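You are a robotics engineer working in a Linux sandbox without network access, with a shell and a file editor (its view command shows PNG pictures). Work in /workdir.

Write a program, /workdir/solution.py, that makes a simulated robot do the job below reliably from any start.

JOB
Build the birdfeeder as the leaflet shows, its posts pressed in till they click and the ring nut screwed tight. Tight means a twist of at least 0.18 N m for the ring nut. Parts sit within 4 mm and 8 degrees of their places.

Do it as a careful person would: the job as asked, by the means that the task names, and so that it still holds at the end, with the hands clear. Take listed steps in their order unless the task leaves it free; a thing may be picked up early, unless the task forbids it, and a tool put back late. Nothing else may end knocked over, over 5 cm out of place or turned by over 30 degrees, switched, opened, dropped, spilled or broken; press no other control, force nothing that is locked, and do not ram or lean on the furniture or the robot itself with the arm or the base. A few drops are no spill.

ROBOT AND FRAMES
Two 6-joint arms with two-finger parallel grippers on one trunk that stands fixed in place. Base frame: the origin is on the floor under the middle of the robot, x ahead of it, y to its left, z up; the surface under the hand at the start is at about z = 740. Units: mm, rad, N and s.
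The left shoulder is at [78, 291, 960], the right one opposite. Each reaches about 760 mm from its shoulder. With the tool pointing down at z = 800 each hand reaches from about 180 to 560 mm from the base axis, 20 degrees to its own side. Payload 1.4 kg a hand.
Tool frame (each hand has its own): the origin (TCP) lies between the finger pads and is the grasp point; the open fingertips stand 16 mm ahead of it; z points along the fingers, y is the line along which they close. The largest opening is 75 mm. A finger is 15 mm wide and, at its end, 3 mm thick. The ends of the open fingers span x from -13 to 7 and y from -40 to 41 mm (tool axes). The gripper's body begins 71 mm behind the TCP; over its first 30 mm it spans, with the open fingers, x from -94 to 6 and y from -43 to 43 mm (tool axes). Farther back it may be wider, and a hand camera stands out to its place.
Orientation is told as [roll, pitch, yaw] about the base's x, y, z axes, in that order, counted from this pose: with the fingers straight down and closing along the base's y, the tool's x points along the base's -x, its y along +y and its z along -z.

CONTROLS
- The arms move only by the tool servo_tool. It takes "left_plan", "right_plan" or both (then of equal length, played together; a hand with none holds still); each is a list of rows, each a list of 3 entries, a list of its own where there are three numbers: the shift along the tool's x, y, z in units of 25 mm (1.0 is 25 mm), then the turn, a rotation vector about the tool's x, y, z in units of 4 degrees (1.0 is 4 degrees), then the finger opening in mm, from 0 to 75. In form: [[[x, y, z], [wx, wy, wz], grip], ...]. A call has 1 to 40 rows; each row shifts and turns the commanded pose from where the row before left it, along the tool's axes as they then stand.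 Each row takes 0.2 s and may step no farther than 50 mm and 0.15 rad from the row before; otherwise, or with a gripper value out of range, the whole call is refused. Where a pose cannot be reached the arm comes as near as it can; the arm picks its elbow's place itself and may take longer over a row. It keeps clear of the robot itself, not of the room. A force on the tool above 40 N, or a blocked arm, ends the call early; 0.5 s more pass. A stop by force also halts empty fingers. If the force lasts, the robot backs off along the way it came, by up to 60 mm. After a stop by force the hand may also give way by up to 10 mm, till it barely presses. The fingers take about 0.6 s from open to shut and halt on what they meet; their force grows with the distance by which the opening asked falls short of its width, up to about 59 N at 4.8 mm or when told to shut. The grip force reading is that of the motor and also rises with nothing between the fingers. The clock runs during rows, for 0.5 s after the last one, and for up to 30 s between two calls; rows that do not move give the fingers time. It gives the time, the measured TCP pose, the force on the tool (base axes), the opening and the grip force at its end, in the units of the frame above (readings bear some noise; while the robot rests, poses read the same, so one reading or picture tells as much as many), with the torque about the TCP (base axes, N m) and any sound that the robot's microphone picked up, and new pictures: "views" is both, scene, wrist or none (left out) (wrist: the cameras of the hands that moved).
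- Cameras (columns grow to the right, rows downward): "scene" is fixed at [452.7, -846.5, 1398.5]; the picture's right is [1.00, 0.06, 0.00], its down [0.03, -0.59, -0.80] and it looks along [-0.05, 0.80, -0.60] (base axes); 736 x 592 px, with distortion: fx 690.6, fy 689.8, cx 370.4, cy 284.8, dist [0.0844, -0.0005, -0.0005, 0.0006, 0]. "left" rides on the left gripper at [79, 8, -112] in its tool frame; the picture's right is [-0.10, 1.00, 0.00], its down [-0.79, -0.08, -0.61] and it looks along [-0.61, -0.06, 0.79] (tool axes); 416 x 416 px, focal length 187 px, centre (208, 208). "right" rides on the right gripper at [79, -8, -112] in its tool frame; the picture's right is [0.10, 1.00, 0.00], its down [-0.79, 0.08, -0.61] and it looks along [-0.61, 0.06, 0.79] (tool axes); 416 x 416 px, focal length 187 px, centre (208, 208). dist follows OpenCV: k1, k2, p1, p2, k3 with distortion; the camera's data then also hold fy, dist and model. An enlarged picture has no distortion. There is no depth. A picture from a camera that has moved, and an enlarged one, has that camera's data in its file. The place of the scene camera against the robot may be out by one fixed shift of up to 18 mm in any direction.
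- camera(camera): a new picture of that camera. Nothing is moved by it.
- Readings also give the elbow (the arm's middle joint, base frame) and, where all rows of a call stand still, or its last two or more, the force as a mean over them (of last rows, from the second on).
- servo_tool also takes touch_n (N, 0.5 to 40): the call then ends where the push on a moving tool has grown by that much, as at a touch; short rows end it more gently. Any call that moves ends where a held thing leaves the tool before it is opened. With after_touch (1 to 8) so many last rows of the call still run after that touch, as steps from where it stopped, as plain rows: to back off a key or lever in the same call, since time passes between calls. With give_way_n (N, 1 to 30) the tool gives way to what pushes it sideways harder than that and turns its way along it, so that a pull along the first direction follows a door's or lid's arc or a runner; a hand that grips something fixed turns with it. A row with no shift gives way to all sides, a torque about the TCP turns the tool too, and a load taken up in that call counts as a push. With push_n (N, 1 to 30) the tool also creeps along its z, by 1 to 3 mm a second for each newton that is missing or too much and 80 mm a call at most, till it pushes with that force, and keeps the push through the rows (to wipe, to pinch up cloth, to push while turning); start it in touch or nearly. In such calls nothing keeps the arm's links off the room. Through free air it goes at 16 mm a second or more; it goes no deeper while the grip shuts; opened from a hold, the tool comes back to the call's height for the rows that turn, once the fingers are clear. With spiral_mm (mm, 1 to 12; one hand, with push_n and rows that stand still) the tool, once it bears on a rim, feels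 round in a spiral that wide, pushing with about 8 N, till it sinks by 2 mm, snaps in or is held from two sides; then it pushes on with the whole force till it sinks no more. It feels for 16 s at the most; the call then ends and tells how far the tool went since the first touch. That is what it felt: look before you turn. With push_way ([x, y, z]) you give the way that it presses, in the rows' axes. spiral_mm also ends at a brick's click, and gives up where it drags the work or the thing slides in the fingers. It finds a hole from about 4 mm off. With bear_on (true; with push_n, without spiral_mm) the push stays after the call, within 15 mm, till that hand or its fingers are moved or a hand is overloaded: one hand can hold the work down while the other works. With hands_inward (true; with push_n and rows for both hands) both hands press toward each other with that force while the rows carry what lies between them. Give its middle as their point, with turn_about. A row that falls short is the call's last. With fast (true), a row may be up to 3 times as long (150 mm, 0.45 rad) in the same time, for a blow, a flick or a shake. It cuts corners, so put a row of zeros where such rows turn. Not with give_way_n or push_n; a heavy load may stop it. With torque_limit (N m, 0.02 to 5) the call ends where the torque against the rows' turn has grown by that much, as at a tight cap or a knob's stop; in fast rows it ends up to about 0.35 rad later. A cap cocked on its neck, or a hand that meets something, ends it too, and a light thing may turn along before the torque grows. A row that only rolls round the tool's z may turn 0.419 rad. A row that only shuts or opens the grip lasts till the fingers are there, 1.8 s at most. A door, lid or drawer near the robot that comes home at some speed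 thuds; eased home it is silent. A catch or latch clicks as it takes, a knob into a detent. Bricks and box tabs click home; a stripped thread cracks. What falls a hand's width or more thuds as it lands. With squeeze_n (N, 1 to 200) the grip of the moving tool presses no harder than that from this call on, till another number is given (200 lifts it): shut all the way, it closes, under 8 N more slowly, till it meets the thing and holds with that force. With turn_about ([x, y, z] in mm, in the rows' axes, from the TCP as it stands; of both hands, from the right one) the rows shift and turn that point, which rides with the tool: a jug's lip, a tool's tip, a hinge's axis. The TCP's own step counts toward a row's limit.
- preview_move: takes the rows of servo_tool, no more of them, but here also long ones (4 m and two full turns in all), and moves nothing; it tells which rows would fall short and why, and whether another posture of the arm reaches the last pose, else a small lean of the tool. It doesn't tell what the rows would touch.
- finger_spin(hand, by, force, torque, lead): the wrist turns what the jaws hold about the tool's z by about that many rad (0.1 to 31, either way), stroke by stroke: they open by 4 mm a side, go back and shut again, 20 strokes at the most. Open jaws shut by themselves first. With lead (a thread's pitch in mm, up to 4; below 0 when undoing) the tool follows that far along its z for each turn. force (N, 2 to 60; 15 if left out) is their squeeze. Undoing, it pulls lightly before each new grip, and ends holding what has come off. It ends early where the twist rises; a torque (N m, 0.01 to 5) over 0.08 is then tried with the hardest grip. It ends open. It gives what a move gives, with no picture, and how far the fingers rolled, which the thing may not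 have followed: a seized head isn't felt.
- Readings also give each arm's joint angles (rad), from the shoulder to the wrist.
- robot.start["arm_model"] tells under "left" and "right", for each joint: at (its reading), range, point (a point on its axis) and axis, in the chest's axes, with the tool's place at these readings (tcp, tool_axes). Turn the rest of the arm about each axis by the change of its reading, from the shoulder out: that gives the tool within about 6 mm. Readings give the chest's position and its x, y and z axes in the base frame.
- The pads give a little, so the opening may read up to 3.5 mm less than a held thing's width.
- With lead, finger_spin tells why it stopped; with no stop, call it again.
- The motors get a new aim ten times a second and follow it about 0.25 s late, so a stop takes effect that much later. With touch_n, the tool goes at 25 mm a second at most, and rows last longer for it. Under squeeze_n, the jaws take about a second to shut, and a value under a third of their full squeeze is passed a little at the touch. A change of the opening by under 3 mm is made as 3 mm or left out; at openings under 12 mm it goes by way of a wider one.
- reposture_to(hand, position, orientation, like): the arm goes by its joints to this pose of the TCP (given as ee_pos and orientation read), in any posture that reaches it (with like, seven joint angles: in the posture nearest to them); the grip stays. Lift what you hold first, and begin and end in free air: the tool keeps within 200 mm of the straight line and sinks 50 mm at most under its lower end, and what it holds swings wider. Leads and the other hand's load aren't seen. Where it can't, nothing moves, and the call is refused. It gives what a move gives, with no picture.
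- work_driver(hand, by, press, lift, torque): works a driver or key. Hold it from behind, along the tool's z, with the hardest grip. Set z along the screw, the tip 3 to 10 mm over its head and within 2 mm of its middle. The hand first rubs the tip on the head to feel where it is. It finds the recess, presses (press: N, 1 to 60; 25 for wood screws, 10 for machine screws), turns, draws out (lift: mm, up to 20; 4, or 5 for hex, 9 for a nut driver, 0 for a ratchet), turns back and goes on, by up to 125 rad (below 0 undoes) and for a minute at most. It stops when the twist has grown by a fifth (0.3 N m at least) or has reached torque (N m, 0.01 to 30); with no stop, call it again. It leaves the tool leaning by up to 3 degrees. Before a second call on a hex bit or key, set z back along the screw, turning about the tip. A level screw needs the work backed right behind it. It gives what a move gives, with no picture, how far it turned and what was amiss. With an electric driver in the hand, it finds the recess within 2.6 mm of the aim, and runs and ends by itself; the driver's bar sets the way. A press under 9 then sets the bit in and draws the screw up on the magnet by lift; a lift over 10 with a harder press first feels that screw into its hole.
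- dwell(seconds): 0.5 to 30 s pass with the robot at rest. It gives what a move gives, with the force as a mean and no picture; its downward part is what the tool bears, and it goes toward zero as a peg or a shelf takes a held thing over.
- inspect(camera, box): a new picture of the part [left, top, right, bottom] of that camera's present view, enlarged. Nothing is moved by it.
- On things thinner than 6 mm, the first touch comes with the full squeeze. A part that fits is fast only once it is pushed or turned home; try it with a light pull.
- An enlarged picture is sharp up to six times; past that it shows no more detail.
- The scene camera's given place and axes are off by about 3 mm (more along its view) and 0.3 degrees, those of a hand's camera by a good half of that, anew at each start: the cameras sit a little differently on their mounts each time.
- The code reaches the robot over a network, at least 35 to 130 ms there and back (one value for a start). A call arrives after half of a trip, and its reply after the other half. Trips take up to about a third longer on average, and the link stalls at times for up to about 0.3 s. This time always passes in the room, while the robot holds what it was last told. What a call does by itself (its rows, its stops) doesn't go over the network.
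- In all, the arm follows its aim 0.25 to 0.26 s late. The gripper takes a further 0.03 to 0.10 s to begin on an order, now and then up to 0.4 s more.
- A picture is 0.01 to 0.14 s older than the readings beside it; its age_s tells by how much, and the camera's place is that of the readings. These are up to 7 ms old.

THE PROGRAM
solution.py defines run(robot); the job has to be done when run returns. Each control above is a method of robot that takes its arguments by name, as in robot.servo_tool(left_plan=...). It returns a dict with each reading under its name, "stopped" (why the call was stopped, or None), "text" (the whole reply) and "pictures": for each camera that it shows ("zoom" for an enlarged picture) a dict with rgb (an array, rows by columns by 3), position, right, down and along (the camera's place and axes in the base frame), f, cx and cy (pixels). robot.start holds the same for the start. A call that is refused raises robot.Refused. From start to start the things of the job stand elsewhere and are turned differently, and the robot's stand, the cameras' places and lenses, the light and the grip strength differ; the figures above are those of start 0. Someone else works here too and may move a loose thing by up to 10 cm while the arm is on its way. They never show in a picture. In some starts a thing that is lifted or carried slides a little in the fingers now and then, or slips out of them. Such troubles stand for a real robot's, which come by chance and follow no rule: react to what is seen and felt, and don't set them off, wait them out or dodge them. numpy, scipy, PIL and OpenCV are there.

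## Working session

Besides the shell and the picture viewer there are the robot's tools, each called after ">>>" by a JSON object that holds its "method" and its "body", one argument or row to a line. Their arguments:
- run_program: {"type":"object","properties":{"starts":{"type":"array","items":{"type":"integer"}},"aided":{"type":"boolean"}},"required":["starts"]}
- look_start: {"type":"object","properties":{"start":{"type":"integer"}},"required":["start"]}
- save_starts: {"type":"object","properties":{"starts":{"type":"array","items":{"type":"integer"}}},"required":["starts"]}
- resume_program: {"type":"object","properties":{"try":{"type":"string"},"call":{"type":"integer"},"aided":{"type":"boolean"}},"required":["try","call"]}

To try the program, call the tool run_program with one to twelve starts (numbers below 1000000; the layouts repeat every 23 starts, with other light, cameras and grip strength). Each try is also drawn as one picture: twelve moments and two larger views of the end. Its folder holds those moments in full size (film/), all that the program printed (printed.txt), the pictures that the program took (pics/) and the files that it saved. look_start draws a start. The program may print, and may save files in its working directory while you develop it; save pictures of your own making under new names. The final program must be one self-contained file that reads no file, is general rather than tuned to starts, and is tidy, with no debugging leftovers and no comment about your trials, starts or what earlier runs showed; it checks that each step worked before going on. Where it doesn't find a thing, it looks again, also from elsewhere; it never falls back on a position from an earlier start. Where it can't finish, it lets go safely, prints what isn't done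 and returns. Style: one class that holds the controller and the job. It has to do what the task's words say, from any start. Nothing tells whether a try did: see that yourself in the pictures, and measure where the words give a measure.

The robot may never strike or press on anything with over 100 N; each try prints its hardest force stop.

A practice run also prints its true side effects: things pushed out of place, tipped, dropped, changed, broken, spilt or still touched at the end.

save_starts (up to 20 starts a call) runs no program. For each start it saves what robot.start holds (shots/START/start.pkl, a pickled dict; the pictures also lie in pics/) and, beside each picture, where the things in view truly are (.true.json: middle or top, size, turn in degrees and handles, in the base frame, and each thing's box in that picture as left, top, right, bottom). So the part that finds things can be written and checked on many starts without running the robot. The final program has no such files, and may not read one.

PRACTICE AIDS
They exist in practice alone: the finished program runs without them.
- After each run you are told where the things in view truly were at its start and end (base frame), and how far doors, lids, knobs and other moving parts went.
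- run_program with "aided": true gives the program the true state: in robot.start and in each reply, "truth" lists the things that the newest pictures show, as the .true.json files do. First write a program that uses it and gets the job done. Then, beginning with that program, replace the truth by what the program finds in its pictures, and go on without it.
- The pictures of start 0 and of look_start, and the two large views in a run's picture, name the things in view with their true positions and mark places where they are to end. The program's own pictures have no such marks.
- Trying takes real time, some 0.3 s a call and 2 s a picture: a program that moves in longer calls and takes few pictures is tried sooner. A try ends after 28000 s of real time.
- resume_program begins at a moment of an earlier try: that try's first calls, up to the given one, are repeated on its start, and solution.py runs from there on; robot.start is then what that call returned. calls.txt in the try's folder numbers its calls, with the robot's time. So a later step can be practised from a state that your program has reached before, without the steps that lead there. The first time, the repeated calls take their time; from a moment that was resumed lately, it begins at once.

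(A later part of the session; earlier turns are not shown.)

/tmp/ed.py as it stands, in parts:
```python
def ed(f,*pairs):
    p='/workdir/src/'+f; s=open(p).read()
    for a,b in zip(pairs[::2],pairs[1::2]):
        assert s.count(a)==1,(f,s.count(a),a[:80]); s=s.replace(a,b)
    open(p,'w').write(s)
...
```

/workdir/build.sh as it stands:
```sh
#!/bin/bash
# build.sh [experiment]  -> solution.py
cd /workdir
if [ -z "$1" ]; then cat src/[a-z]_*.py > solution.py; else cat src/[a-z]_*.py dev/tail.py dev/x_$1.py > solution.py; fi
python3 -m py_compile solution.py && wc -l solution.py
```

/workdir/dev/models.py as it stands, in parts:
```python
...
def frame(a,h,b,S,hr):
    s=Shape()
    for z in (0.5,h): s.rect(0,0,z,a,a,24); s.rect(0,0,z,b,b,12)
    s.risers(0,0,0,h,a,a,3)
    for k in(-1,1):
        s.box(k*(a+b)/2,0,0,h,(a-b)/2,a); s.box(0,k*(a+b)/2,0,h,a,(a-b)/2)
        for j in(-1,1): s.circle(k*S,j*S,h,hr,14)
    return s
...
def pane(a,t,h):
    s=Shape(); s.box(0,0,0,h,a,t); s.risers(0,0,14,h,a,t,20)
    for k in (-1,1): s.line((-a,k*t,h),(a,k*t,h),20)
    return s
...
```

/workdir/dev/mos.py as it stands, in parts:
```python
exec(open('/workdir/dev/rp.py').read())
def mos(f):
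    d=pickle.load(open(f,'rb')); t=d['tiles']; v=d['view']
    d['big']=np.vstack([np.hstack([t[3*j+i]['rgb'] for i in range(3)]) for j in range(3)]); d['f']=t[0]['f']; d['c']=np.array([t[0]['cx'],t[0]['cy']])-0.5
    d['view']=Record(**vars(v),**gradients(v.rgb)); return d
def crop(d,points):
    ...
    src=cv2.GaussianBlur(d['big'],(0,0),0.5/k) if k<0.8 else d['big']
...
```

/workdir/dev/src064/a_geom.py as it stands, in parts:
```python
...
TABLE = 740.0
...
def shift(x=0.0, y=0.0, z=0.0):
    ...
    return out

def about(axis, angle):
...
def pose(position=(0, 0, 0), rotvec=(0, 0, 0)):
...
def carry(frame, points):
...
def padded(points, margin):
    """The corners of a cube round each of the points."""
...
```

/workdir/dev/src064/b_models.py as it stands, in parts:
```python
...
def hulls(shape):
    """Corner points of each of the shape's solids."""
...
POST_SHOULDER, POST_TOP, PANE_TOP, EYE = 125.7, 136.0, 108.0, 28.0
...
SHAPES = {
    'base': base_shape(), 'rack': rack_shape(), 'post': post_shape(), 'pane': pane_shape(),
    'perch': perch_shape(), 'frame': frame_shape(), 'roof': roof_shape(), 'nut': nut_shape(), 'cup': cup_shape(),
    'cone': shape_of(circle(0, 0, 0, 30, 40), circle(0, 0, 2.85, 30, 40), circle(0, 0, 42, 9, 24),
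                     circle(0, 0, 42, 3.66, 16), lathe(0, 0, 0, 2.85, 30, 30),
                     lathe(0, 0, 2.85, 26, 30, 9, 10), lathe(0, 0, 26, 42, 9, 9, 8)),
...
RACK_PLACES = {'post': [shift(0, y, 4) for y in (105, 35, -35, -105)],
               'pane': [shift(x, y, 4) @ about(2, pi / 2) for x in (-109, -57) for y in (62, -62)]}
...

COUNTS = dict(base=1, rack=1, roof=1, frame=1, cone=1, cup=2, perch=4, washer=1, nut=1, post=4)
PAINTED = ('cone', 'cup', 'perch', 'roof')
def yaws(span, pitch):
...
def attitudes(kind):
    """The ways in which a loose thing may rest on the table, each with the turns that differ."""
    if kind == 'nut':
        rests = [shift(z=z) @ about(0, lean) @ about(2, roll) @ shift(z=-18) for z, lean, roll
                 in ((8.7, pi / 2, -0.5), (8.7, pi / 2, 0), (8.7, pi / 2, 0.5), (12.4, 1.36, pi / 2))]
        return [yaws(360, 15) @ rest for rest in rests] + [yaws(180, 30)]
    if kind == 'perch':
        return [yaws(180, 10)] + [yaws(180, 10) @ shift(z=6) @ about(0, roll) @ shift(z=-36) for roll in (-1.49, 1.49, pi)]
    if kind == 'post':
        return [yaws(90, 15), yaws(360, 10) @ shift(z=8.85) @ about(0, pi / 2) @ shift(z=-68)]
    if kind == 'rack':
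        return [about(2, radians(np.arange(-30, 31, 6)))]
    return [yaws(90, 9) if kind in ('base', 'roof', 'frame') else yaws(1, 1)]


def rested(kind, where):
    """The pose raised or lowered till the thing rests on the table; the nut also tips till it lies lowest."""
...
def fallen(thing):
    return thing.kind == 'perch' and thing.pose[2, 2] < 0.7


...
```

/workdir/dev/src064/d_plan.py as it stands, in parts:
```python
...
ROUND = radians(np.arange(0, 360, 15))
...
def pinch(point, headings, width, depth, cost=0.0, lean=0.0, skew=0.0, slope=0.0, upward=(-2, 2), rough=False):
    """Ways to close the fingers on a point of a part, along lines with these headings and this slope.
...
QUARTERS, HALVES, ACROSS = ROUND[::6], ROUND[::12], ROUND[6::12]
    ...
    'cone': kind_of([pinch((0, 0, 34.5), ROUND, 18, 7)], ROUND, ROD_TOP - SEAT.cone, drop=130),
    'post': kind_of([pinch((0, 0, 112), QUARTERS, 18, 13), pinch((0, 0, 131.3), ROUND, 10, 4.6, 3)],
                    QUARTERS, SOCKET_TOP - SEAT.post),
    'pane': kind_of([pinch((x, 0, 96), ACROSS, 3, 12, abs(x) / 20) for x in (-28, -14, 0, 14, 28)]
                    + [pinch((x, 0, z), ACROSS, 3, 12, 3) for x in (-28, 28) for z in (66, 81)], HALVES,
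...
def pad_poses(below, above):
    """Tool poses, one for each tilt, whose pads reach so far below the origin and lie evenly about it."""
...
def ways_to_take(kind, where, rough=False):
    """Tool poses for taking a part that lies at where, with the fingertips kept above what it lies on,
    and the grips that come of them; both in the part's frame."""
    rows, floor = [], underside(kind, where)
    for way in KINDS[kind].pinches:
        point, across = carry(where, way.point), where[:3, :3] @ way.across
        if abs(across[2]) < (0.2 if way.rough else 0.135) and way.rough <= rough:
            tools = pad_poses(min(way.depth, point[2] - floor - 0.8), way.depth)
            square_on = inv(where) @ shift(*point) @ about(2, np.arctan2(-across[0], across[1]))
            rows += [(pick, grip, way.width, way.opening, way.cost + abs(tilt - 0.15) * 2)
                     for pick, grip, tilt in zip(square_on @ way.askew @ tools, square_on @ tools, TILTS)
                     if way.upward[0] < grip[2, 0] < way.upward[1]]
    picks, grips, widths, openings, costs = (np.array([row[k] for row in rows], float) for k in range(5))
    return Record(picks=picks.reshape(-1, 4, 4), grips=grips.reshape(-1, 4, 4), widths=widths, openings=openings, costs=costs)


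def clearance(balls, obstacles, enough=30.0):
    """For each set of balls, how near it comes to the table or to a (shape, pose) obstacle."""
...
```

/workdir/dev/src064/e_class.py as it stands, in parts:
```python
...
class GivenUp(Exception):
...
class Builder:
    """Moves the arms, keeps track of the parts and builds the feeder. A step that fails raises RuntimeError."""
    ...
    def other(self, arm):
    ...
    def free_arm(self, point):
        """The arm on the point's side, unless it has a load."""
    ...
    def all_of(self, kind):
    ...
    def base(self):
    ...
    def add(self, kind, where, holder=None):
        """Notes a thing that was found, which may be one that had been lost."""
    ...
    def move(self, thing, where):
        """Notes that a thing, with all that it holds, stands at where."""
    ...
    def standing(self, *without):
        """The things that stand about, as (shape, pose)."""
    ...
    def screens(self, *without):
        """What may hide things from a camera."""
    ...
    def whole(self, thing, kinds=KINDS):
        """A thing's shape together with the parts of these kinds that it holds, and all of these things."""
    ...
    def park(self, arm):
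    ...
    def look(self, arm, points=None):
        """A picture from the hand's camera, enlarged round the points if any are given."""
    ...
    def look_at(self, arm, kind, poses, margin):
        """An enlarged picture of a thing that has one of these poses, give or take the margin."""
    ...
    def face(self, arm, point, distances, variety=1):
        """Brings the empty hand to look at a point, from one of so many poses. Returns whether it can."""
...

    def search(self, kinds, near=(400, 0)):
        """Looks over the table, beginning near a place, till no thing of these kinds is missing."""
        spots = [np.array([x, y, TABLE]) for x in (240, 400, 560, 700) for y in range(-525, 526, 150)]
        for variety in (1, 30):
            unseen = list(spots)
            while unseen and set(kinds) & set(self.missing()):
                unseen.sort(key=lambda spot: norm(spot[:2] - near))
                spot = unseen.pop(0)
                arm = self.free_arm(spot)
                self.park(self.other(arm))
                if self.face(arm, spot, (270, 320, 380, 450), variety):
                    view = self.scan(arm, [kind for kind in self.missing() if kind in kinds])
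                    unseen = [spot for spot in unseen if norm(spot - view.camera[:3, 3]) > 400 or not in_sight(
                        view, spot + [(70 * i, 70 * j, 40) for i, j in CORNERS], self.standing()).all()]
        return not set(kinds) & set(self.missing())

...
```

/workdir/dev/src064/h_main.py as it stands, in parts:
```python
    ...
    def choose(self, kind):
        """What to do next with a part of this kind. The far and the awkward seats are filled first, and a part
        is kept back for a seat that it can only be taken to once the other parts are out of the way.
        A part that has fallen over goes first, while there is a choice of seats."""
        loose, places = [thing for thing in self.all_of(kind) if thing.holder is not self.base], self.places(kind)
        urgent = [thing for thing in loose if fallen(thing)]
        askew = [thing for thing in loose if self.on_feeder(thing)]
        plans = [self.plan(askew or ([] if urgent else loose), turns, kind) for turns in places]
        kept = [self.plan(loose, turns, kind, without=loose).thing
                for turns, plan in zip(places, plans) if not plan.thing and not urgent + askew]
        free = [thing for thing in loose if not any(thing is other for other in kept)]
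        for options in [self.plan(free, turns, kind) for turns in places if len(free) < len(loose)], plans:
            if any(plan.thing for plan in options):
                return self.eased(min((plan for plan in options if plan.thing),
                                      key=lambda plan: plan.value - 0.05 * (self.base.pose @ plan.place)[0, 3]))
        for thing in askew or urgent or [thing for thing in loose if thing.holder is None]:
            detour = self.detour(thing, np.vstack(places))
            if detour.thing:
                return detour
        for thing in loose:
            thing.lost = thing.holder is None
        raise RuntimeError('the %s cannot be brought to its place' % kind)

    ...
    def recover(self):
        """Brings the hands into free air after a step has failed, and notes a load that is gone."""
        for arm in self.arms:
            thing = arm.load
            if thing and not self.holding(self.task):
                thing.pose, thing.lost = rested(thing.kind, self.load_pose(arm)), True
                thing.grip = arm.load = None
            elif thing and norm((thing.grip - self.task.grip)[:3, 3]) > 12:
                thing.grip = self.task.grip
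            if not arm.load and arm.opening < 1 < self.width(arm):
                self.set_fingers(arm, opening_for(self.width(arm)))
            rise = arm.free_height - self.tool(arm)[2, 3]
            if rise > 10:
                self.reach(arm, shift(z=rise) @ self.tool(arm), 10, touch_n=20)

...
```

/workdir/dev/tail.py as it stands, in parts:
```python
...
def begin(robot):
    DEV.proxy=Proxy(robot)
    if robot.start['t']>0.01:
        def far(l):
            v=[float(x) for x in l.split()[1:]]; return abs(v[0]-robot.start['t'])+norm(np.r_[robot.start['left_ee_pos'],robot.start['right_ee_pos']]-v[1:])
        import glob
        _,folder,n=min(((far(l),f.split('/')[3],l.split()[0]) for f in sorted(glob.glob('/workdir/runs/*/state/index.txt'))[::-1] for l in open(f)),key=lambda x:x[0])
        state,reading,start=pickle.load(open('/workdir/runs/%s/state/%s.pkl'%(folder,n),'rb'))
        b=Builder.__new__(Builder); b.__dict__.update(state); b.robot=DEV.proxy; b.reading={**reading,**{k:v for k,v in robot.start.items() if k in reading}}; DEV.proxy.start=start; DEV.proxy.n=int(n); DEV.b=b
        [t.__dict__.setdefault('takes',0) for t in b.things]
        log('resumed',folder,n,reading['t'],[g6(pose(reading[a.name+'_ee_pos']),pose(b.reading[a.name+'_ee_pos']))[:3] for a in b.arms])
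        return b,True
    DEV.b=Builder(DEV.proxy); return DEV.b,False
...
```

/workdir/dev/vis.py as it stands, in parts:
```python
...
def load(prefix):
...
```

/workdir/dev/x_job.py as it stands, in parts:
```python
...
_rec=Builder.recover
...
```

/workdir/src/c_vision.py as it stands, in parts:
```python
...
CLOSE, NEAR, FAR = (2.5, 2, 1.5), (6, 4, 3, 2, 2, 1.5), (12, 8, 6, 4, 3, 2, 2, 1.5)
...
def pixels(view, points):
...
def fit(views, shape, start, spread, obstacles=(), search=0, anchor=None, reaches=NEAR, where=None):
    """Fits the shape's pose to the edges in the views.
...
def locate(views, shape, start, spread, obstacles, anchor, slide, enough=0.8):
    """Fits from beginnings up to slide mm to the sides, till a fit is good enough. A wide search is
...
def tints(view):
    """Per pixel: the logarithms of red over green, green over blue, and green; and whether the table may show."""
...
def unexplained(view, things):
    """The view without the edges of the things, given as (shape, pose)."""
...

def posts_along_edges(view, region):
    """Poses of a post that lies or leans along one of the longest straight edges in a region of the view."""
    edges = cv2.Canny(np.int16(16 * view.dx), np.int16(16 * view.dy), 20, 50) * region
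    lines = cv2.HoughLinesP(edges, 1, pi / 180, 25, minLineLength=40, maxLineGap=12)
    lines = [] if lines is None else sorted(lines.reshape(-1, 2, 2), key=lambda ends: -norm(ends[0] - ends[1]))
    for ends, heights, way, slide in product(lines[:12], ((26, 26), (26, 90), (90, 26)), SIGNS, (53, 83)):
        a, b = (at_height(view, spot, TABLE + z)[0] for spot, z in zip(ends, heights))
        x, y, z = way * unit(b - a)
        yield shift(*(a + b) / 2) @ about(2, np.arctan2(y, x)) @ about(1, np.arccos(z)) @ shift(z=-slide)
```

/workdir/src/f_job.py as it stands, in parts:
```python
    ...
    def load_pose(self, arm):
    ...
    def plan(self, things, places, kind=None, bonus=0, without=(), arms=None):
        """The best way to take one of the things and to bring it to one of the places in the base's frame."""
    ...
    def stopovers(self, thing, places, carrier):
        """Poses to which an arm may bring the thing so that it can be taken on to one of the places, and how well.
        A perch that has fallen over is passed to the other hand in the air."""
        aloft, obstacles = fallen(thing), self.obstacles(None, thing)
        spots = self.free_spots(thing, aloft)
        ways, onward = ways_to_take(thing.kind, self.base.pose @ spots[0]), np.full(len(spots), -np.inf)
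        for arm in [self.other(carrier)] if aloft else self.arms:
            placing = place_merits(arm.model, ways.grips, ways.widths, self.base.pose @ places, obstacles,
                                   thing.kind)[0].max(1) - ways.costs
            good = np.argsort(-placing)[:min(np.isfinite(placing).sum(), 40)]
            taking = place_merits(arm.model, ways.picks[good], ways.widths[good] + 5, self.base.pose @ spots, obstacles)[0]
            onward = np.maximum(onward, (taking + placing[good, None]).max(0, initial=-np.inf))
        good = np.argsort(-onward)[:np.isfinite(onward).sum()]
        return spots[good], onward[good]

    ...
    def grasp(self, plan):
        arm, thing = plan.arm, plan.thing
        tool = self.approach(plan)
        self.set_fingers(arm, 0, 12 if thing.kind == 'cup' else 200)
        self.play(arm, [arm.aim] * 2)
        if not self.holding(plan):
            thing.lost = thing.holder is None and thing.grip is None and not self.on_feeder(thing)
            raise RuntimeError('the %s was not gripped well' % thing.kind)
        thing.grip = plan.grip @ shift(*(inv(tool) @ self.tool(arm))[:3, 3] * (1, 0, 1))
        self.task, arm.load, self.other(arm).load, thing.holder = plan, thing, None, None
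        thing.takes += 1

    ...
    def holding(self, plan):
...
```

View /workdir/pics/a.png

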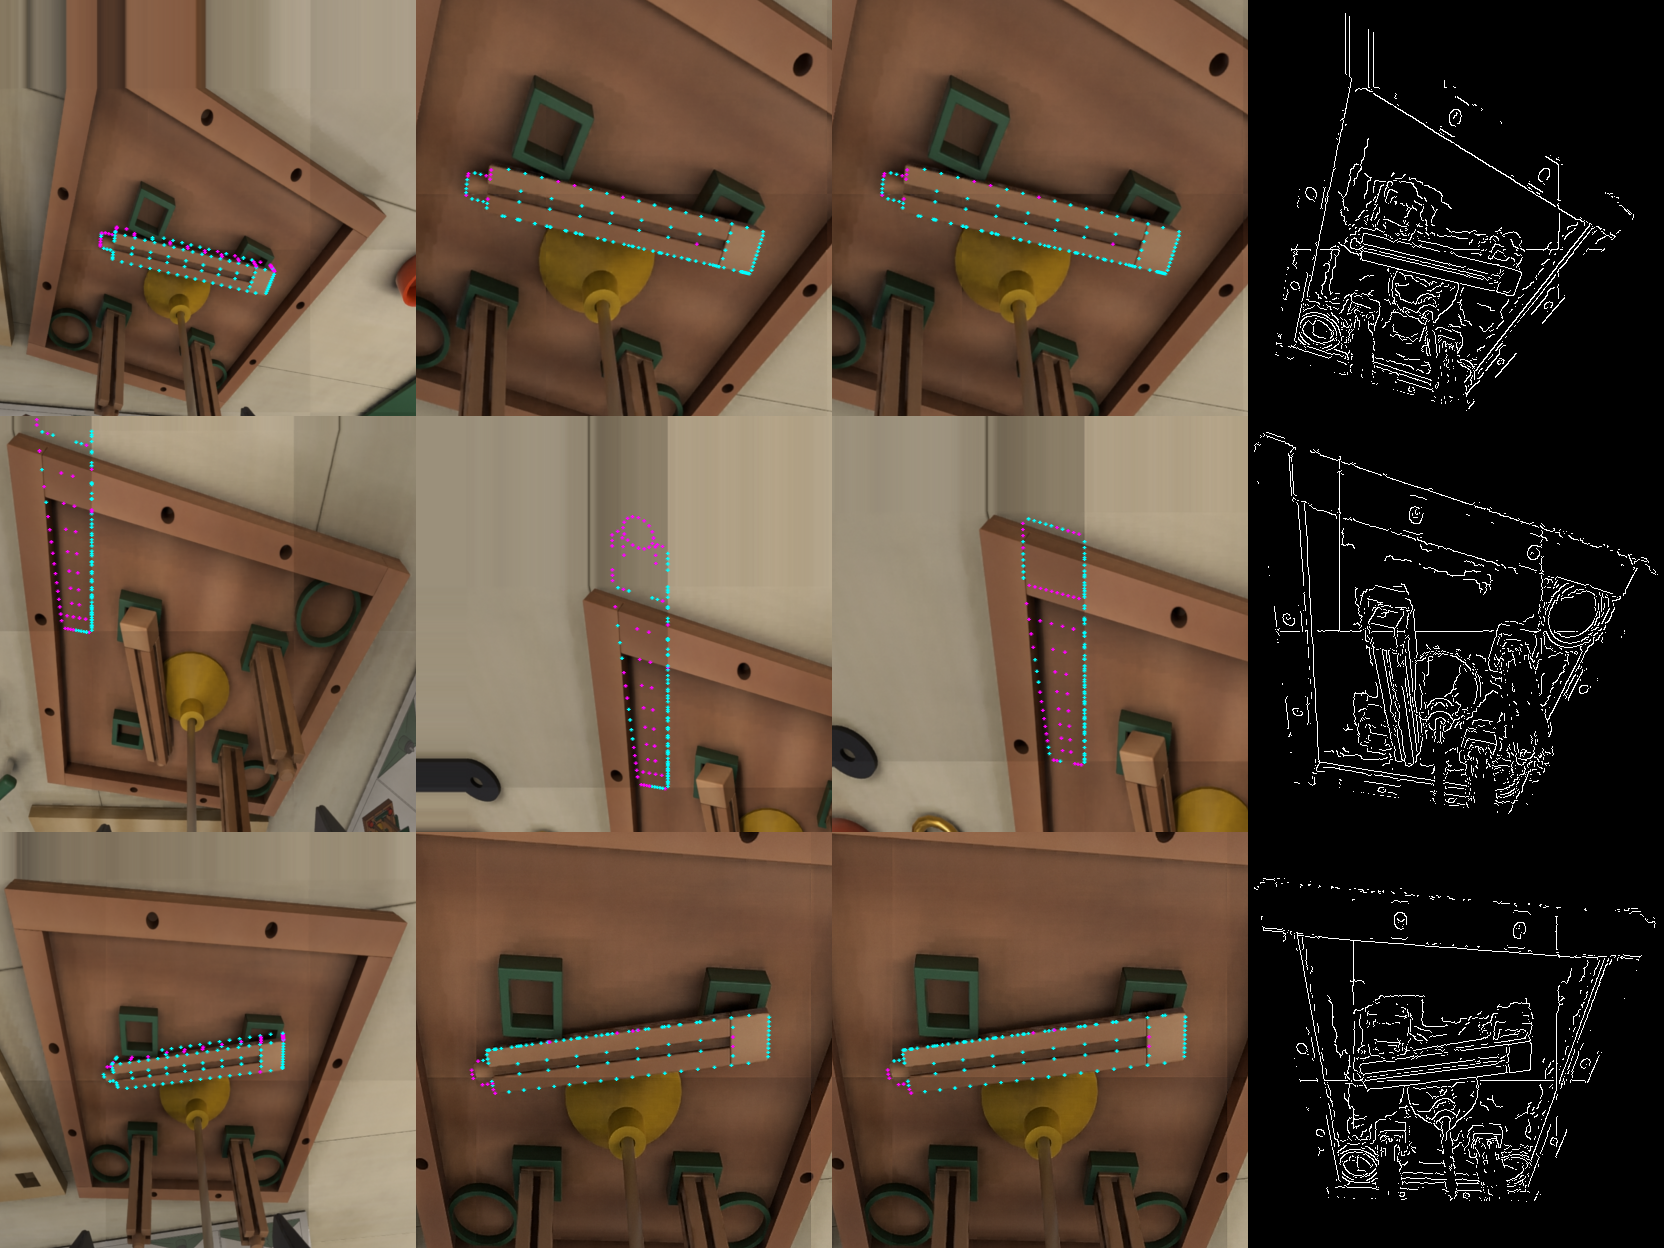

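```bash
cd /workdir; cat dev/ed.py; cat > /tmp/e.py <<'E'
exec(open('/workdir/dev/ed.py').read())
ed('c_vision.py','''def posts_along_edges(view, region):
    """Poses of a post that lies or leans along one of the longest straight edges in a region of the view."""
    edges = cv2.Canny(np.int16(16 * view.dx), np.int16(16 * view.dy), 20, 50) * region
''','''def posts_along_edges(view, corners):
    """Poses of a post that lies or leans along one of the longest straight edges that show between the corners."""
    region = np.zeros(view.rgb.shape[:2], np.uint8)
    cv2.fillConvexPoly(region, cv2.convexHull(np.int32(pixels(view, corners).clip(-2000, 2000))), 1)
    edges = cv2.Canny(np.int16(16 * view.dx), np.int16(16 * view.dy), 35, 80) * region * tints(view)[1]
''','product(lines[:12],','product(lines[:16],')
ed('b_models.py','nut=1, post=4)','nut=1, post=4, pane=4)',
'''    if kind == 'rack':
        return [about''','''    if kind == 'pane':
        return [yaws(180, 10) @ shift(z=1.4) @ about(0, pi / 2) @ shift(z=-54)]
    if kind == 'rack':
        return [about''',
"return thing.kind == 'perch' and thing.pose","return thing.kind in ('perch', 'post') and thing.pose")
ed('d_plan.py',"""pinch((0, 0, 131.3), ROUND, 10, 4.6, 3)],
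""","""pinch((0, 0, 131.3), ROUND, 10, 4.6, 3)]
                    + [pinch((0, 0, z), QUARTERS, 18, 6, abs(z - 55) / 20, rough=True) for z in range(10, 90, 15)],
""",
"""        if abs(across[2]) < (0.2 if way.rough else 0.135) and way.rough <= rough:
            tools = pad_poses(min(way.depth, point[2] - floor - 0.8), way.depth)
""","""        sloping = abs(across[2]) > (0.2 if way.rough else 0.135)
        if way.rough <= rough and (not sloping or kind in RACK_PLACES and abs(across[2]) < 0.75):
            tools = about(0, np.arcsin(across[2] * sloping)) @ pad_poses(min(way.depth, point[2] - floor - 0.8), way.depth)
""",
"""    and the grips that come of them; both in the part's frame.""","""    and the grips that come of them; both in the part's frame. The hand leans to the faces of a post or a pane.""")
ed('e_class.py','''    def search(self, kinds, near=(400, 0)):''','''    def rummage(self, thing, body):
        """Looks for a lost post or pane by its edges, on the base or the rack, where its colour doesn't show."""
        shape, corners = SHAPES[thing.kind], carry(body.pose, padded(hulls(SHAPES[body.kind])[0], 10))
        arm, (whole, parts) = self.free_arm(corners.mean(0)), self.whole(body)

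        def fits(view, starts, reaches):
            results = [fit([view], shape, start, (15, 15, 9, 12, 12, 8), self.screens(), 14, reaches=reaches)
                       for start in starts]
            return sorted(results, key=worth, reverse=True)

        self.park(self.other(arm))
        if not self.face(arm, corners.mean(0), (320, 380), 20):
            return
        view = self.look(arm, padded(corners, 15))
        found = locate([view], whole, body.pose, (10, 10, 4, 1.3, 1.3, 3), self.screens(*parts), whole.middle, 10)
        self.move(body, found.pose if found.quality > 0.6 else body.pose)
        view = unexplained(view, self.standing())
        starts, flips = list(thing.pose @ about(0, radians(range(-45, 46, 15)))), np.eye(4)[None]
        if thing.kind == 'post':
            starts += posts_along_edges(view, corners)
            flips = np.vstack([yaws(90, 22.5), shift(z=POST_SHOULDER) @ about(0, pi) @ yaws(90, 22.5)])
        for rough in fits(view, starts, NEAR)[:4]:
            view = unexplained(self.look_at(arm, thing.kind, [rough.pose], 15), self.standing())
            found = fits(view, rough.pose @ flips, FAR)[0]
            if found.quality > 0.72 and found.count > 70:
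                return self.add(thing.kind, found.pose)

    def search(self, kinds, near=(400, 0)):''',
'''        for variety in (1, 30):
            unseen = list(spots)
''','''        for variety in (1, 30):
            for body, thing in product(2 * (self.all_of('base') + self.all_of('rack')), self.things):
                if thing.lost and thing.kind in RACK_PLACES and thing.kind in kinds:
                    self.rummage(thing, body)
            unseen = list(spots)
''')
ed('f_job.py','''        self.task, arm.load, self.other(arm).load, thing.holder = plan, thing, None, None
''','''        self.task, plan.source, thing.holder = plan, thing.holder, None
        arm.load, self.other(arm).load = thing, None
''',"A perch that has fallen over is passed","A perch or a post that has fallen over is passed")
ed('h_main.py','''        """Brings the hands into free air after a step has failed, and notes a load that is gone."""''',
'''        """Brings the hands into free air after a step has failed, and notes a load that is gone.
        What slips out right above its slot in the rack is first looked for there."""''',
'''                thing.pose, thing.lost = rested(thing.kind, self.load_pose(arm)), True
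''','''                if self.task.source and norm((self.load_pose(arm) - thing.pose)[:2, 3]) < 15:
                    thing.holder = self.task.source
                else:
                    thing.pose, thing.lost = rested(thing.kind, self.load_pose(arm)), True
''')
E
python3 /tmp/e.py; cat > /tmp/t2.py <<'E'
exec(open('/workdir/dev/mos.py').read())
import time
def ty(T):
    z=T[:3,2]; y=T[:3,1]; yaw=np.arctan2(-y[0],y[1]); return '%d/%d/%d'%(np.degrees(yaw),np.degrees(np.arctan2(z[0]*cos(yaw)+z[1]*sin(yaw),-z[2])),np.degrees(np.arcsin(y[2])))
b=load('064_start71',357); b.failures=1
t=[t for t in b.things if t.lost][0]; t.lost=False
rng=np.random.default_rng(1); sh=SHAPES['post']
poses=[shift(439,135.5,767.5)@about(2,np.arctan2(-.99,.045))@about(1,np.arccos(-0.105))@about(2,radians(26))@shift(z=-68)]
pts=np.array(list(product((-8.85,8.85),(-8.85,8.85),np.linspace(0,125,20))))
while len(poses)<16:
    P=shift(rng.uniform(350,570),rng.uniform(-280,250),0)@about(2,rng.uniform(0,6.28)); best=None
    for sl in radians(range(-20,21,2)):
        for z in np.arange(749,790,1.):
            Q=P@shift(z=z)@about(1,pi/2+sl)@shift(z=-68); p=carry(Q,pts)
            if p[:,2].min()>TABLE and clearance(np.c_[p,np.zeros(len(p))][None],b.standing(t))[0]>0: break
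        else: continue
        if best is None or z<best[0]: best=z,Q
    if best: poses.append(best[1])
for P in poses:
    t.pose=P; t.lost=False; t0=time.time()
    try:
        p=b.choose('post'); print(carry(P,sh.middle).round(),P[:3,2].round(2),p.thing is t,p.arm.name,round(p.value,1),'relay' if p.relay else 'direct',ty(P@p.pick),ty(b.base.pose@p.place@p.grip),p.grip[:3,3].round(),round(time.time()-t0))
    except RuntimeError as e: print(carry(P,sh.middle).round(),P[:3,2].round(2),e)
E
python3 /tmp/t2.py
```

```text
def ed(f,*pairs):
    p='/workdir/src/'+f; s=open(p).read()
    for a,b in zip(pairs[::2],pairs[1::2]):
        assert s.count(a)==1,(f,s.count(a),a[:80]); s=s.replace(a,b)
    open(p,'w').write(s)
def between(f,a,b,new):
    p='/workdir/src/'+f; s=open(p).read(); assert s.count(a)==1,(f,a); i=s.index(a); j=s.index(b,i) if b else len(s); open(p,'w').write(s[:i]+new+s[j:])
[439. 136. 768.] [ 0.05 -0.99 -0.11] True right 23.8 relay 89/37/-25 -60/-61/0 [-12.  -0.  44.] 2
[463. 224. 773.] [0.62 0.79 0.03] True left 8.1 direct 50/-28/-29 49/62/0 [-11.   6. 137.] 0
[ 559. -115.  769.] [-0.85  0.45  0.28] True right 24.6 relay -27/11/0 -60/-62/0 [ -4.   0. 114.] 1
[356. 119. 773.] [-0.97 -0.24  0.  ] True left 9.1 direct -166/-24/0 -10/65/0 [ -9.   0. 115.] 0
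[423. 138. 771.] [-0.33  0.94  0.  ] True left 12.3 direct -70/45/0 79/-44/0 [ -8.  -0. 115.] 0
[ 450. -209.  770.] [-0.82  0.57  0.  ] True right 23.7 relay -34/45/0 -60/-44/0 [-12.   0. 138.] 1
[ 395. -141.  770.] [-0. -1.  0.] True right 22.5 relay -90/0/15 105/90/0 [-11.  -3. 132.] 1
[412. -23. 770.] [ 0.99 -0.12  0.  ] the post cannot be brought to its place
[521.  45. 769.] [ 0.86 -0.49  0.14] True right 3.1 direct -25/13/29 19/92/0 [-11.  -6. 132.] 0
[359.   0. 765.] [-0.95  0.25 -0.21] True right 23.6 relay -14/45/0 -60/-57/0 [-11.  -0.  29.] 1
[364.  60. 773.] [ 0.6 -0.8  0. ] True right 25.8 relay -53/-11/0 90/78/0 [-11.   0.  42.] 2
[ 480. -142.  770.] [ 0.53 -0.85  0.  ] the post cannot be brought to its place
[462.  -9. 772.] [ 0.02 -1.   -0.03] True right 21.4 relay 90/12/0 -60/-80/0 [-11.  -0.  71.] 1
[383. 154. 770.] [-0.4  -0.9   0.17] True left 11.7 direct -114/-11/0 -10/68/0 [ -4.   0. 114.] 0
[ 392. -237.  771.] [ 0.61 -0.79  0.  ] True right 25.9 relay -52/-11/0 90/78/0 [ -9.  -0. 114.] 1
[ 410. -276.  770.] [-0.61 -0.79  0.  ] True right 28.1 relay 52/45/0 -60/-45/0 [ -8.  -0. 115.] 1
```

```bash
cd /workdir; cat > /tmp/e.py <<'E'
exec(open('/workdir/dev/ed.py').read())
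ed('d_plan.py',"QUARTERS, 18, 6, abs(z - 55) / 20, rough=True) for z in range(10, 90, 15)]","QUARTERS, 18, 6, abs(z - 50) / 20 - 8, rough=True) for z in range(10, 75, 12)]")
ed('h_main.py',"askew or ([] if urgent else loose)","askew or urgent or loose")
E
python3 /tmp/e.py; python3 /tmp/t2.py; cat dev/x_short.py | tail -5 | cut -c1-200; cat dev/x_job.py > dev/x_posts.py; cat >> dev/x_posts.py <<'E'
_fill=Builder.fill
def fill(b,kind):
    if kind=='pane': raise GivenUp()
    if b.task and not hasattr(b.task,'source'): b.task.source=None
    if any(a.load for a in b.arms) and not b.holding(b.task): _rec(b)
    _fill(b,kind)
Builder.fill=fill
E
./build.sh posts
```

```text
[439. 136. 768.] [ 0.05 -0.99 -0.11] True right 31.4 relay 89/48/-25 -60/-51/0 [-11.  -0.  51.] 2
[463. 224. 773.] [0.62 0.79 0.03] True left 9.0 direct 50/-28/-29 49/62/0 [-11.   6. 137.] 0
[ 559. -115.  769.] [-0.85  0.45  0.28] True right 26.0 relay -27/11/0 -60/-62/0 [ -4.   0. 114.] 1
[356. 119. 773.] [-0.97 -0.24  0.  ] True left 12.0 direct -166/-24/0 -10/65/0 [ -9.   0. 115.] 0
[423. 138. 771.] [-0.33  0.94  0.  ] True left 11.6 direct -70/35/0 79/-54/0 [ -9.  -0. 115.] 0
[ 450. -209.  770.] [-0.82  0.57  0.  ] True left 7.8 direct -34/45/0 79/-44/0 [-12.   0. 138.] 0
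[ 395. -141.  770.] [-0. -1.  0.] True right 5.3 direct -90/0/15 4/90/0 [-11.  -3. 132.] 0
[412. -23. 770.] [ 0.99 -0.12  0.  ] the post cannot be brought to its place
[521.  45. 769.] [ 0.86 -0.49  0.14] True right 3.6 direct -25/13/29 19/92/0 [-11.  -6. 132.] 0
[359.   0. 765.] [-0.95  0.25 -0.21] True left 7.7 direct -14/24/0 79/-77/0 [ -7.   0. 112.] 0
[364.  60. 773.] [ 0.6 -0.8  0. ] True right 34.2 relay -53/-11/0 90/78/0 [-11.   0.  60.] 2
[ 480. -142.  770.] [ 0.53 -0.85  0.  ] the post cannot be brought to its place
[462.  -9. 772.] [ 0.02 -1.   -0.03] True right 30.4 relay 90/12/0 -60/-80/0 [-11.  -0.  71.] 1
[383. 154. 770.] [-0.4  -0.9   0.17] True left 11.5 direct -114/-24/0 -10/55/0 [ -4.   0. 115.] 0
[ 392. -237.  771.] [ 0.61 -0.79  0.  ] True right 9.9 direct -52/-11/0 -10/78/0 [ -9.  -0. 114.] 0
[ 410. -276.  770.] [-0.61 -0.79  0.  ] True right 6.6 direct -127/-25/-14 64/65/0 [-12.   3. 136.] 0
    try: b.build(); log('END',b.flaws)
    except Exception: log(traceback.format_exc()); print('EXC'); checkpoint('exc')
def build(b):
    b.persist(b.survey); b.fill('cone')
Builder.build=build
2473 solution.py
```

>>> {"method": "resume_program", "body": {
  "try": "064_start71",
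  "call": 232
}}

```text
start 71: the program ran to its end; ended at 2447 s after 1039 calls; force stops 0; side effects: none; picture: runs/066_start71/film.png
truly, at the start (base frame, mm): birdfeeder base middle [464.0, 138.0, 851.0], turned 79.0 degrees; seed cone middle [528.0, 373.0, 761.0], turned -154.0 degrees; amber pane middle [473.0, -83.0, 798.0], turned -90.0 degrees; bird perch middle [262.0, -297.0, 761.0], turned 49.0 degrees; amber pane middle [473.0, -207.0, 798.0], turned -90.0 degrees; bird perch middle [665.0, -298.0, 761.0], turned 84.0 degrees; amber pane middle [421.0, -83.0, 798.0], turned -90.0 degrees; bird perch middle [261.0, -111.0, 761.0], turned -34.0 degrees; amber pane middle [421.0, -207.0, 798.0], turned -90.0 degrees; bird perch middle [268.0, 27.0, 761.0], turned 42.0 degrees; jelly cup middle [233.0, 116.0, 753.0], turned 2.0 degrees; jelly cup middle [408.0, 349.0, 753.0], turned -97.0 degrees; top frame middle [293.0, 463.0, 746.0], turned 171.0 degrees; birdfeeder roof middle [526.0, 541.0, 773.0], turned -102.0 degrees; roof washer middle [263.0, 173.0, 742.0], turned -168.0 degrees; corner post middle [530.0, -40.0, 812.0], turned -90.0 degrees
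truly, at the end (base frame, mm): birdfeeder base middle [465.0, 138.0, 851.0], turned 80.0 degrees; seed cone middle [465.0, 138.0, 769.0], turned 179.0 degrees; amber pane middle [473.0, -83.0, 798.0], turned -90.0 degrees; bird perch middle [262.0, -297.0, 761.0], turned 49.0 degrees; amber pane middle [473.0, -207.0, 798.0], turned -90.0 degrees; bird perch middle [665.0, -298.0, 761.0], turned 84.0 degrees; amber pane middle [421.0, -83.0, 798.0], turned -90.0 degrees; bird perch middle [261.0, -111.0, 761.0], turned -34.0 degrees; amber pane middle [421.0, -207.0, 798.0], turned -90.0 degrees; bird perch middle [268.0, 27.0, 761.0], turned 42.0 degrees; jelly cup middle [233.0, 116.0, 753.0], turned 2.0 degrees; jelly cup middle [408.0, 349.0, 753.0], turned -97.0 degrees; top frame middle [293.0, 463.0, 746.0], turned 171.0 degrees; birdfeeder roof middle [526.0, 541.0, 773.0], turned -102.0 degrees; roof washer middle [263.0, 173.0, 742.0], turned -168.0 degrees; corner post middle [517.0, 174.0, 816.0], turned 170.0 degrees
Setback: the rack cannot be found.
Setback: a post cannot be found.
Setback: a post cannot be found.
Setback: a post cannot be found.
Setback: a post cannot be found.
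Setback: a post cannot be found.
Setback: a post cannot be found.
Not done: 4 of the parts "post" not put in; 4 of the parts "pane" not put in; 2 of the parts "cup" not put in; 4 of the parts "perch" not put in; 1 of the parts "frame" not put in; 1 of the parts "roof" not put in; 1 of the parts "washer" not put in; 1 of the parts "nut" not put in; the ring nut is not screwed tight.
EXC
```

```bash
cd /workdir; head -40 runs/066_start71/log.txt | cut -c1-170; grep -n "def begin" -A16 dev/tail.py | cut -c1-330 | tail -9
```

```text
[184 366s 8w] resumed 050_start27 184 352.3 [array([18.5, 49.8, -1. ]), array([-2.3,  6.9, -2.9])]
[184 366s 8w] install post
[184 366s 8w] search ['base', 'rack', 'post'] 
[184 366s 8w] plan   post
[184 366s 9w]   plan right v9.5 [ 480.21 -248.11] 0/65/0 -> [45. 45.] 96/65/0 rel 0.0 grip [ -4.32  -0.   112.11]
[184 366s 9w] plan   post
[184 366s 10w]   plan left v10.8 [478.67 -38.12] 0/35/0 -> [-45.  45.] -83/34/0 rel 0.0 grip [ -2.46   0.   116.12]
[184 366s 10w] plan   post
[184 366s 10w]   plan left v11.4 [478.67 -38.12] 0/35/0 -> [-45. -45.] -83/34/0 rel 0.0 grip [ -2.46   0.   116.12]
[184 366s 10w] plan   post
[184 366s 11w]   plan right v11.3 [ 480.21 -248.11] 0/35/0 -> [ 45. -45.] 6/34/0 rel 0.0 grip [ -2.46  -0.   116.12]
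[184 366s 11w] take 
[185 372s 17w] grasp 
[188 376s 21w]   fit measure rack q0.42 108 [-0.06 -3.06  2.5   0.31 -0.35 -1.96]
[188 376s 21w] refind rack right
[188 376s 21w] scan right ['rack']
[189 376s 23w] search ['rack'] 
[191 382s 27w] scan right ['rack']
[193 382s 30w]   identify rack no s0.47/0.48 q0.49 402 [ 532.5 -125.8  744.5    0.9   -1.5    2.9]
[194 382s 31w]   identify rack no s0.45/0.48 q0.54 439 [ 529.6 -127.4  741.9    0.6   -0.1    2.4]
[195 386s 33w] scan right ['rack']
[197 386s 40w]   fit locate rack q0.61 447 [-0.18 -0.09  0.05 -0.04  0.02 -0.01]
[197 386s 40w]   identify rack no s0.64/0.64 q0.62 454 [ 531.2 -135.2  739.4   -0.1    0.4    2.2]
[199 394s 44w] scan right ['rack']
[201 394s 52w]   fit locate rack q0.66 478 [-0.15 -0.02 -0.27 -0.02  0.14 -0.  ]
[201 394s 52w]   identify rack no s0.66/0.66 q0.66 478 [ 525.7 -134.6  737.4    0.4    1.1    1.9]
[202 394s 62w]   fit locate rack q0.66 476 [-0.1  -0.03 -0.16 -0.01  0.09 -0.  ]
[202 394s 62w]   identify rack no s0.64/0.66 q0.66 477 [ 525.8 -134.5  737.6    0.4    1.     2. ]
[203 408s 67w] scan right ['rack']
[205 408s 72w]   fit locate rack q0.62 489 [-0.14 -0.21 -0.19 -0.1   0.12 -0.09]
[205 408s 72w]   identify rack no s0.69/0.69 q0.62 491 [ 527.3 -136.8  737.2   -0.1    0.9    2.3]
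[206 408s 78w]   fit locate rack q0.62 485 [-0.42 -0.04 -0.02 -0.02  0.13  0.  ]
[206 408s 79w]   identify rack no s0.65/0.67 q0.62 485 [ 527.6 -137.3  737.    -0.2    1.     2.1]
[207 417s 82w] scan right ['rack']
[211 427s 91w] scan left ['rack']
[213 427s 93w]    reply {'left hand out of reach, approached as far as the arm can': 'row 2 (row 2: joint 6 at its end (1 is at the shoulder); short by 4.0 mm and 0.017 r
[214 431s 95w] scan left ['rack']
[217 438s 101w] scan right ['rack']
[219 440s 104w] scan right ['rack']
[221 442s 106w] scan right ['rack']
63-        b=Builder.__new__(Builder); b.__dict__.update(state); b.robot=DEV.proxy; b.reading={**reading,**{k:v for k,v in robot.start.items() if k in reading}}; DEV.proxy.start=start; DEV.proxy.n=int(n); DEV.b=b
64-        [t.__dict__.setdefault('takes',0) for t in b.things]
65-        log('resumed',folder,n,reading['t'],[g6(pose(reading[a.name+'_ee_pos']),pose(b.reading[a.name+'_ee_pos']))[:3] for a in b.arms])
66-        return b,True
67-    DEV.b=Builder(DEV.proxy); return DEV.b,False
68-def wrap(name,after=None):
69-    f=getattr(Builder,name)
70-    def g(self,*a,**k):
71-        log(name,*[getattr(x,'name',None) or getattr(x,'kind',None) or (x if isinstance(x,(str,int,float)) or (isinstance(x,list) and len(x) and isinstance(x[0],str)) else p6(x) if getattr(x,'shape',0)==(4,4) else '') for x in a])
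```

```bash
cd /workdir; rm -rf runs/066_start71/state; python3 - <<'E'
p='/workdir/dev/tail.py'; s=open(p).read()
s=s.replace("glob.glob('/workdir/runs/*/state/index.txt')","glob.glob('/workdir/runs/%s/state/index.txt'%open('/workdir/dev/hint.txt').read().strip())"); open(p,'w').write(s)
E
echo 064_start71 > dev/hint.txt; ./build.sh posts
```

```text
2473 solution.py
```

>>> {"method": "resume_program", "body": {
  "try": "064_start71",
  "call": 232,
  "aided": true
}}

```text
start 71: the program ran to its end; ended at 795 s after 211 calls; force stops 0; side effects: none; picture: runs/067_start71/film.png
truly, at the start (base frame, mm): birdfeeder base middle [464.0, 138.0, 851.0], turned 79.0 degrees; seed cone middle [528.0, 373.0, 761.0], turned -154.0 degrees; amber pane middle [473.0, -83.0, 798.0], turned -90.0 degrees; bird perch middle [262.0, -297.0, 761.0], turned 49.0 degrees; amber pane middle [473.0, -207.0, 798.0], turned -90.0 degrees; bird perch middle [665.0, -298.0, 761.0], turned 84.0 degrees; amber pane middle [421.0, -83.0, 798.0], turned -90.0 degrees; bird perch middle [261.0, -111.0, 761.0], turned -34.0 degrees; amber pane middle [421.0, -207.0, 798.0], turned -90.0 degrees; bird perch middle [268.0, 27.0, 761.0], turned 42.0 degrees; jelly cup middle [233.0, 116.0, 753.0], turned 2.0 degrees; jelly cup middle [408.0, 349.0, 753.0], turned -97.0 degrees; top frame middle [293.0, 463.0, 746.0], turned 171.0 degrees; birdfeeder roof middle [526.0, 541.0, 773.0], turned -102.0 degrees; roof washer middle [263.0, 173.0, 742.0], turned -168.0 degrees; corner post middle [530.0, -40.0, 812.0], turned -90.0 degrees
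truly, at the end (base frame, mm): birdfeeder base middle [739.0, 53.0, 851.0], turned 82.0 degrees; seed cone middle [739.0, 53.0, 769.0], turned 180.0 degrees; amber pane middle [473.0, -83.0, 798.0], turned -90.0 degrees; bird perch middle [262.0, -297.0, 761.0], turned 49.0 degrees; amber pane middle [473.0, -207.0, 798.0], turned -90.0 degrees; bird perch middle [665.0, -298.0, 761.0], turned 84.0 degrees; amber pane middle [421.0, -83.0, 798.0], turned -90.0 degrees; bird perch middle [261.0, -111.0, 761.0], turned -34.0 degrees; amber pane middle [421.0, -207.0, 798.0], turned -90.0 degrees; bird perch middle [268.0, 27.0, 761.0], turned 42.0 degrees; jelly cup middle [233.0, 116.0, 753.0], turned 2.0 degrees; jelly cup middle [408.0, 349.0, 753.0], turned -97.0 degrees; top frame middle [293.0, 463.0, 746.0], turned 171.0 degrees; birdfeeder roof middle [526.0, 541.0, 773.0], turned -102.0 degrees; roof washer middle [263.0, 173.0, 742.0], turned -168.0 degrees; corner post middle [790.0, 91.0, 816.0], turned 172.0 degrees
Setback: the base was not where it had been.
Setback: the base was not where it had been.
Setback: the left arm was stopped on its way.
Setback: the post cannot be seen in the hand.
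Setback: the post was not where it had been.
Not done: 4 of the parts "pane" not put in; 2 of the parts "cup" not put in; 4 of the parts "perch" not put in; 1 of the parts "frame" not put in; 1 of the parts "roof" not put in; 1 of the parts "washer" not put in; 1 of the parts "nut" not put in; the ring nut is not screwed tight.
```

```bash
cd /workdir; grep -v "fit_feeder\|measure_load\| scan \|plan   post\|no plan" runs/067_start71/log.txt | cut -c1-190 | head -90
```

```text
[232 366s 6w] resumed 064_start71 232 364.7 [array([ 85.1, -10.5, -65.8]), array([-0.1,  0. , -0.1])]
[232 366s 6w] install post
[232 366s 6w] redirect   post
[232 366s 6w]   -> True
[232 366s 6w] line_up 
[232 366s 6w] line_up 
[234 368s 13w] line_up RAISED the base was not where it had been
[234 368s 13w] line_up RAISED the base was not where it had been
[234 368s 13w] install RAISED the base was not where it had been
[234 368s 13w] CHECKPOINT trouble
[236 368s 20w] TROUBLE the base was not where it had been [('corner post', [555.0, 167.0, 816.0], 0), ('corner post', [531.0, 172.0, 816.0], 5)]
[237 376s 34w] install post
[237 376s 34w] find_base right
[239 380s 52w]   fit locate base q0.82 849 [ 6.53 -5.96 -1.48  0.06  0.34 -7.94]
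[239 380s 52w]   fit find_base base q0.82 849 [134.16 -23.11  -0.39  -0.03   0.01  -1.1 ]
[239 380s 52w]   -> None
[239 380s 52w] redirect   post
[239 380s 52w]   -> True
[239 380s 52w] line_up 
[239 380s 52w] line_up 
[243 400s 92w] line_up RAISED the base was not where it had been
[243 400s 92w] line_up RAISED the base was not where it had been
[243 400s 92w] install RAISED the base was not where it had been
[243 400s 92w] CHECKPOINT trouble
[245 400s 98w] TROUBLE the base was not where it had been [('corner post', [751.0, 107.0, 816.0], 0), ('corner post', [624.0, 64.0, 824.0], 30)]
[246 407s 108w] install post
[246 407s 108w] find_base right
[248 411s 124w]   fit locate base q0.32 253 [ 0.14  0.09 -0.18  0.01  0.01 -0.01]
[248 411s 124w]   fit find_base base q0.32 253 [ 40.21 -33.14  -0.59  -0.13   0.04  -0.5 ]
[249 411s 149w]    reply {'left hand out of reach, approached as far as the arm can': 'row 2 (row 2: the arm is stretched; short by 7.0 mm and 0.0 rad)'} []
[250 423s 154w]    reply {'left hand out of reach, approached as far as the arm can': 'row 10 (row 10: the arm is stretched; short by 20.0 mm and 0.035 rad)'} []
[250 426s 154w] find_base RAISED the left arm was stopped on its way
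[250 426s 154w] install RAISED the left arm was stopped on its way
[250 426s 154w] CHECKPOINT trouble
[252 426s 155w] TROUBLE the left arm was stopped on its way [('corner post', [790.0, 92.0, 816.0], 0)]
[252 426s 155w] install post
[252 426s 155w] find_base right
[254 427s 165w]   fit find_base base q0.24 239 [ 77.49 -46.67  -1.78  -0.42  -0.42   0.47]
[257 442s 189w]   fit find_base base q0.26 270 [ 74.32 -50.62   0.48  -0.32  -0.33   2.85]
[259 451s 208w]   fit find_base base q0.27 277 [ 75.33 -53.31   0.48  -0.16  -0.27   3.08]
[261 460s 226w]   fit find_base base q0.27 280 [ 75.86 -52.7   -0.28  -0.08  -0.28   3.08]
[261 460s 226w] strayed base
[261 460s 226w] search ['base'] 
[264 470s 241w]   identify base OK s0.59/0.62 q0.90 771 [742.7  52.1 739.5  -0.2   0.   81.9]
[264 470s 241w]   -> True
[264 470s 241w]   -> None
[264 470s 241w] redirect   post
[264 470s 241w]   -> True
[264 470s 241w] line_up 
[264 470s 241w] line_up 
[267 481s 254w] watch  
[269 486s 260w]   eye [-353.92 -180.9   209.77] 26/49/0
[271 486s 280w]   seen None [-1.26  4.75 33.13] rot [ 1.23 -0.18 -0.79] F [-5.1, 2.2, -0.6] lag [ 0.12  1.48 -3.16] w 17.3
[272 498s 286w]     step<line_up [ 0.24 -0.06 19.1 ] rot [0.08 0.09 0.31] F [6.5, -3.5, -1.6] lag [-0.25  1.48  0.19] w 17.3
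[274 498s 301w]   seen None [-1.24 24.63 20.83] rot [0.73 4.82 1.21] F [6.5, -3.5, -1.6] lag [0.05 1.7  0.16] w 17.3
[274 498s 301w]   offset [-1.24 24.63 20.83]
[274 498s 301w] CHECKPOINT lined post
[274 498s 301w] enter 
[275 510s 309w]     step<enter [ 0.06  0.25 15.99] rot [-0.16  0.2   0.28] F [-9.7, 4.5, -0.2] lag [-0.37  1.4   0.19] w 17.3
[277 510s 327w]   seen None [ -0.23 -63.16  26.72] rot [ -4.41 -30.87  -0.03] F [-9.7, 4.5, -0.2] lag [ 0.02  1.65 -1.  ] w 17.3
[281 525s 355w] enter RAISED the post cannot be seen in the hand
[281 525s 355w] install RAISED the post cannot be seen in the hand
[281 525s 355w] CHECKPOINT trouble
[283 525s 361w] TROUBLE the post cannot be seen in the hand [('corner post', [790.0, 92.0, 816.0], 0), ('corner post', [588.0, 53.0, 836.0], 72)]
[284 538s 364w] install post
[284 538s 364w] find_base right
[285 543s 370w] strayed base
[285 543s 370w] search ['base'] 
[288 546s 375w]   identify base OK s0.63/0.67 q0.91 885 [742.4  52.1 738.5  -0.1   0.1  81.8]
[288 546s 375w]   -> True
[288 546s 375w]   -> None
[288 546s 375w] redirect  
[288 546s 375w]   -> True
[288 546s 375w] set_down 
[290 552s 383w]     glide<reach [-1.44 -0.07 15.48] rot [-0.1   0.32 -0.29] F [-1.4, 0.1, 0.9] lag [-0.5   1.27 -1.49] w 17.3
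[291 553s 384w]     step<set_down [-0.2  -0.37  5.07] rot [ 0.   -0.35 -0.13] F [-0.2, -0.1, 1.5] lag [-0.2   1.56 -0.6 ] w 17.3
[292 554s 385w]     step<set_down [ 1.08 -0.47 -0.3 ] rot [0.2  0.26 0.07] F [-4.2, 1.0, 1.1] lag [-1.36  0.93 -0.22] w 17.3
[292 554s 385w] let_go 
[295 557s 387w]   -> None
[295 557s 387w]   -> None
[295 557s 387w] CHECKPOINT placed post
[295 557s 387w] install post
[295 557s 387w] search ['base', 'rack', 'post'] 
[295 557s 387w] draw_nearer False
[295 557s 388w]   plan left v9.0 [510. 260.] -30/54/0 -> [45. 45.] -8/55/0 rel 0.0 grip [ -0.     3.81 113.91]
[295 557s 388w]   plan left v8.4 [510. 260.] -30/65/0 -> [-45.  45.] -8/65/0 rel 0.0 grip [ -0.     4.32 112.11]
[295 557s 388w] take 
[296 561s 391w] grasp 
[298 566s 395w]   fit measure post q0.20 17 [ 4.45  2.47  1.71 -1.68  0.87 -0.42]
[298 566s 395w] refind post left
```

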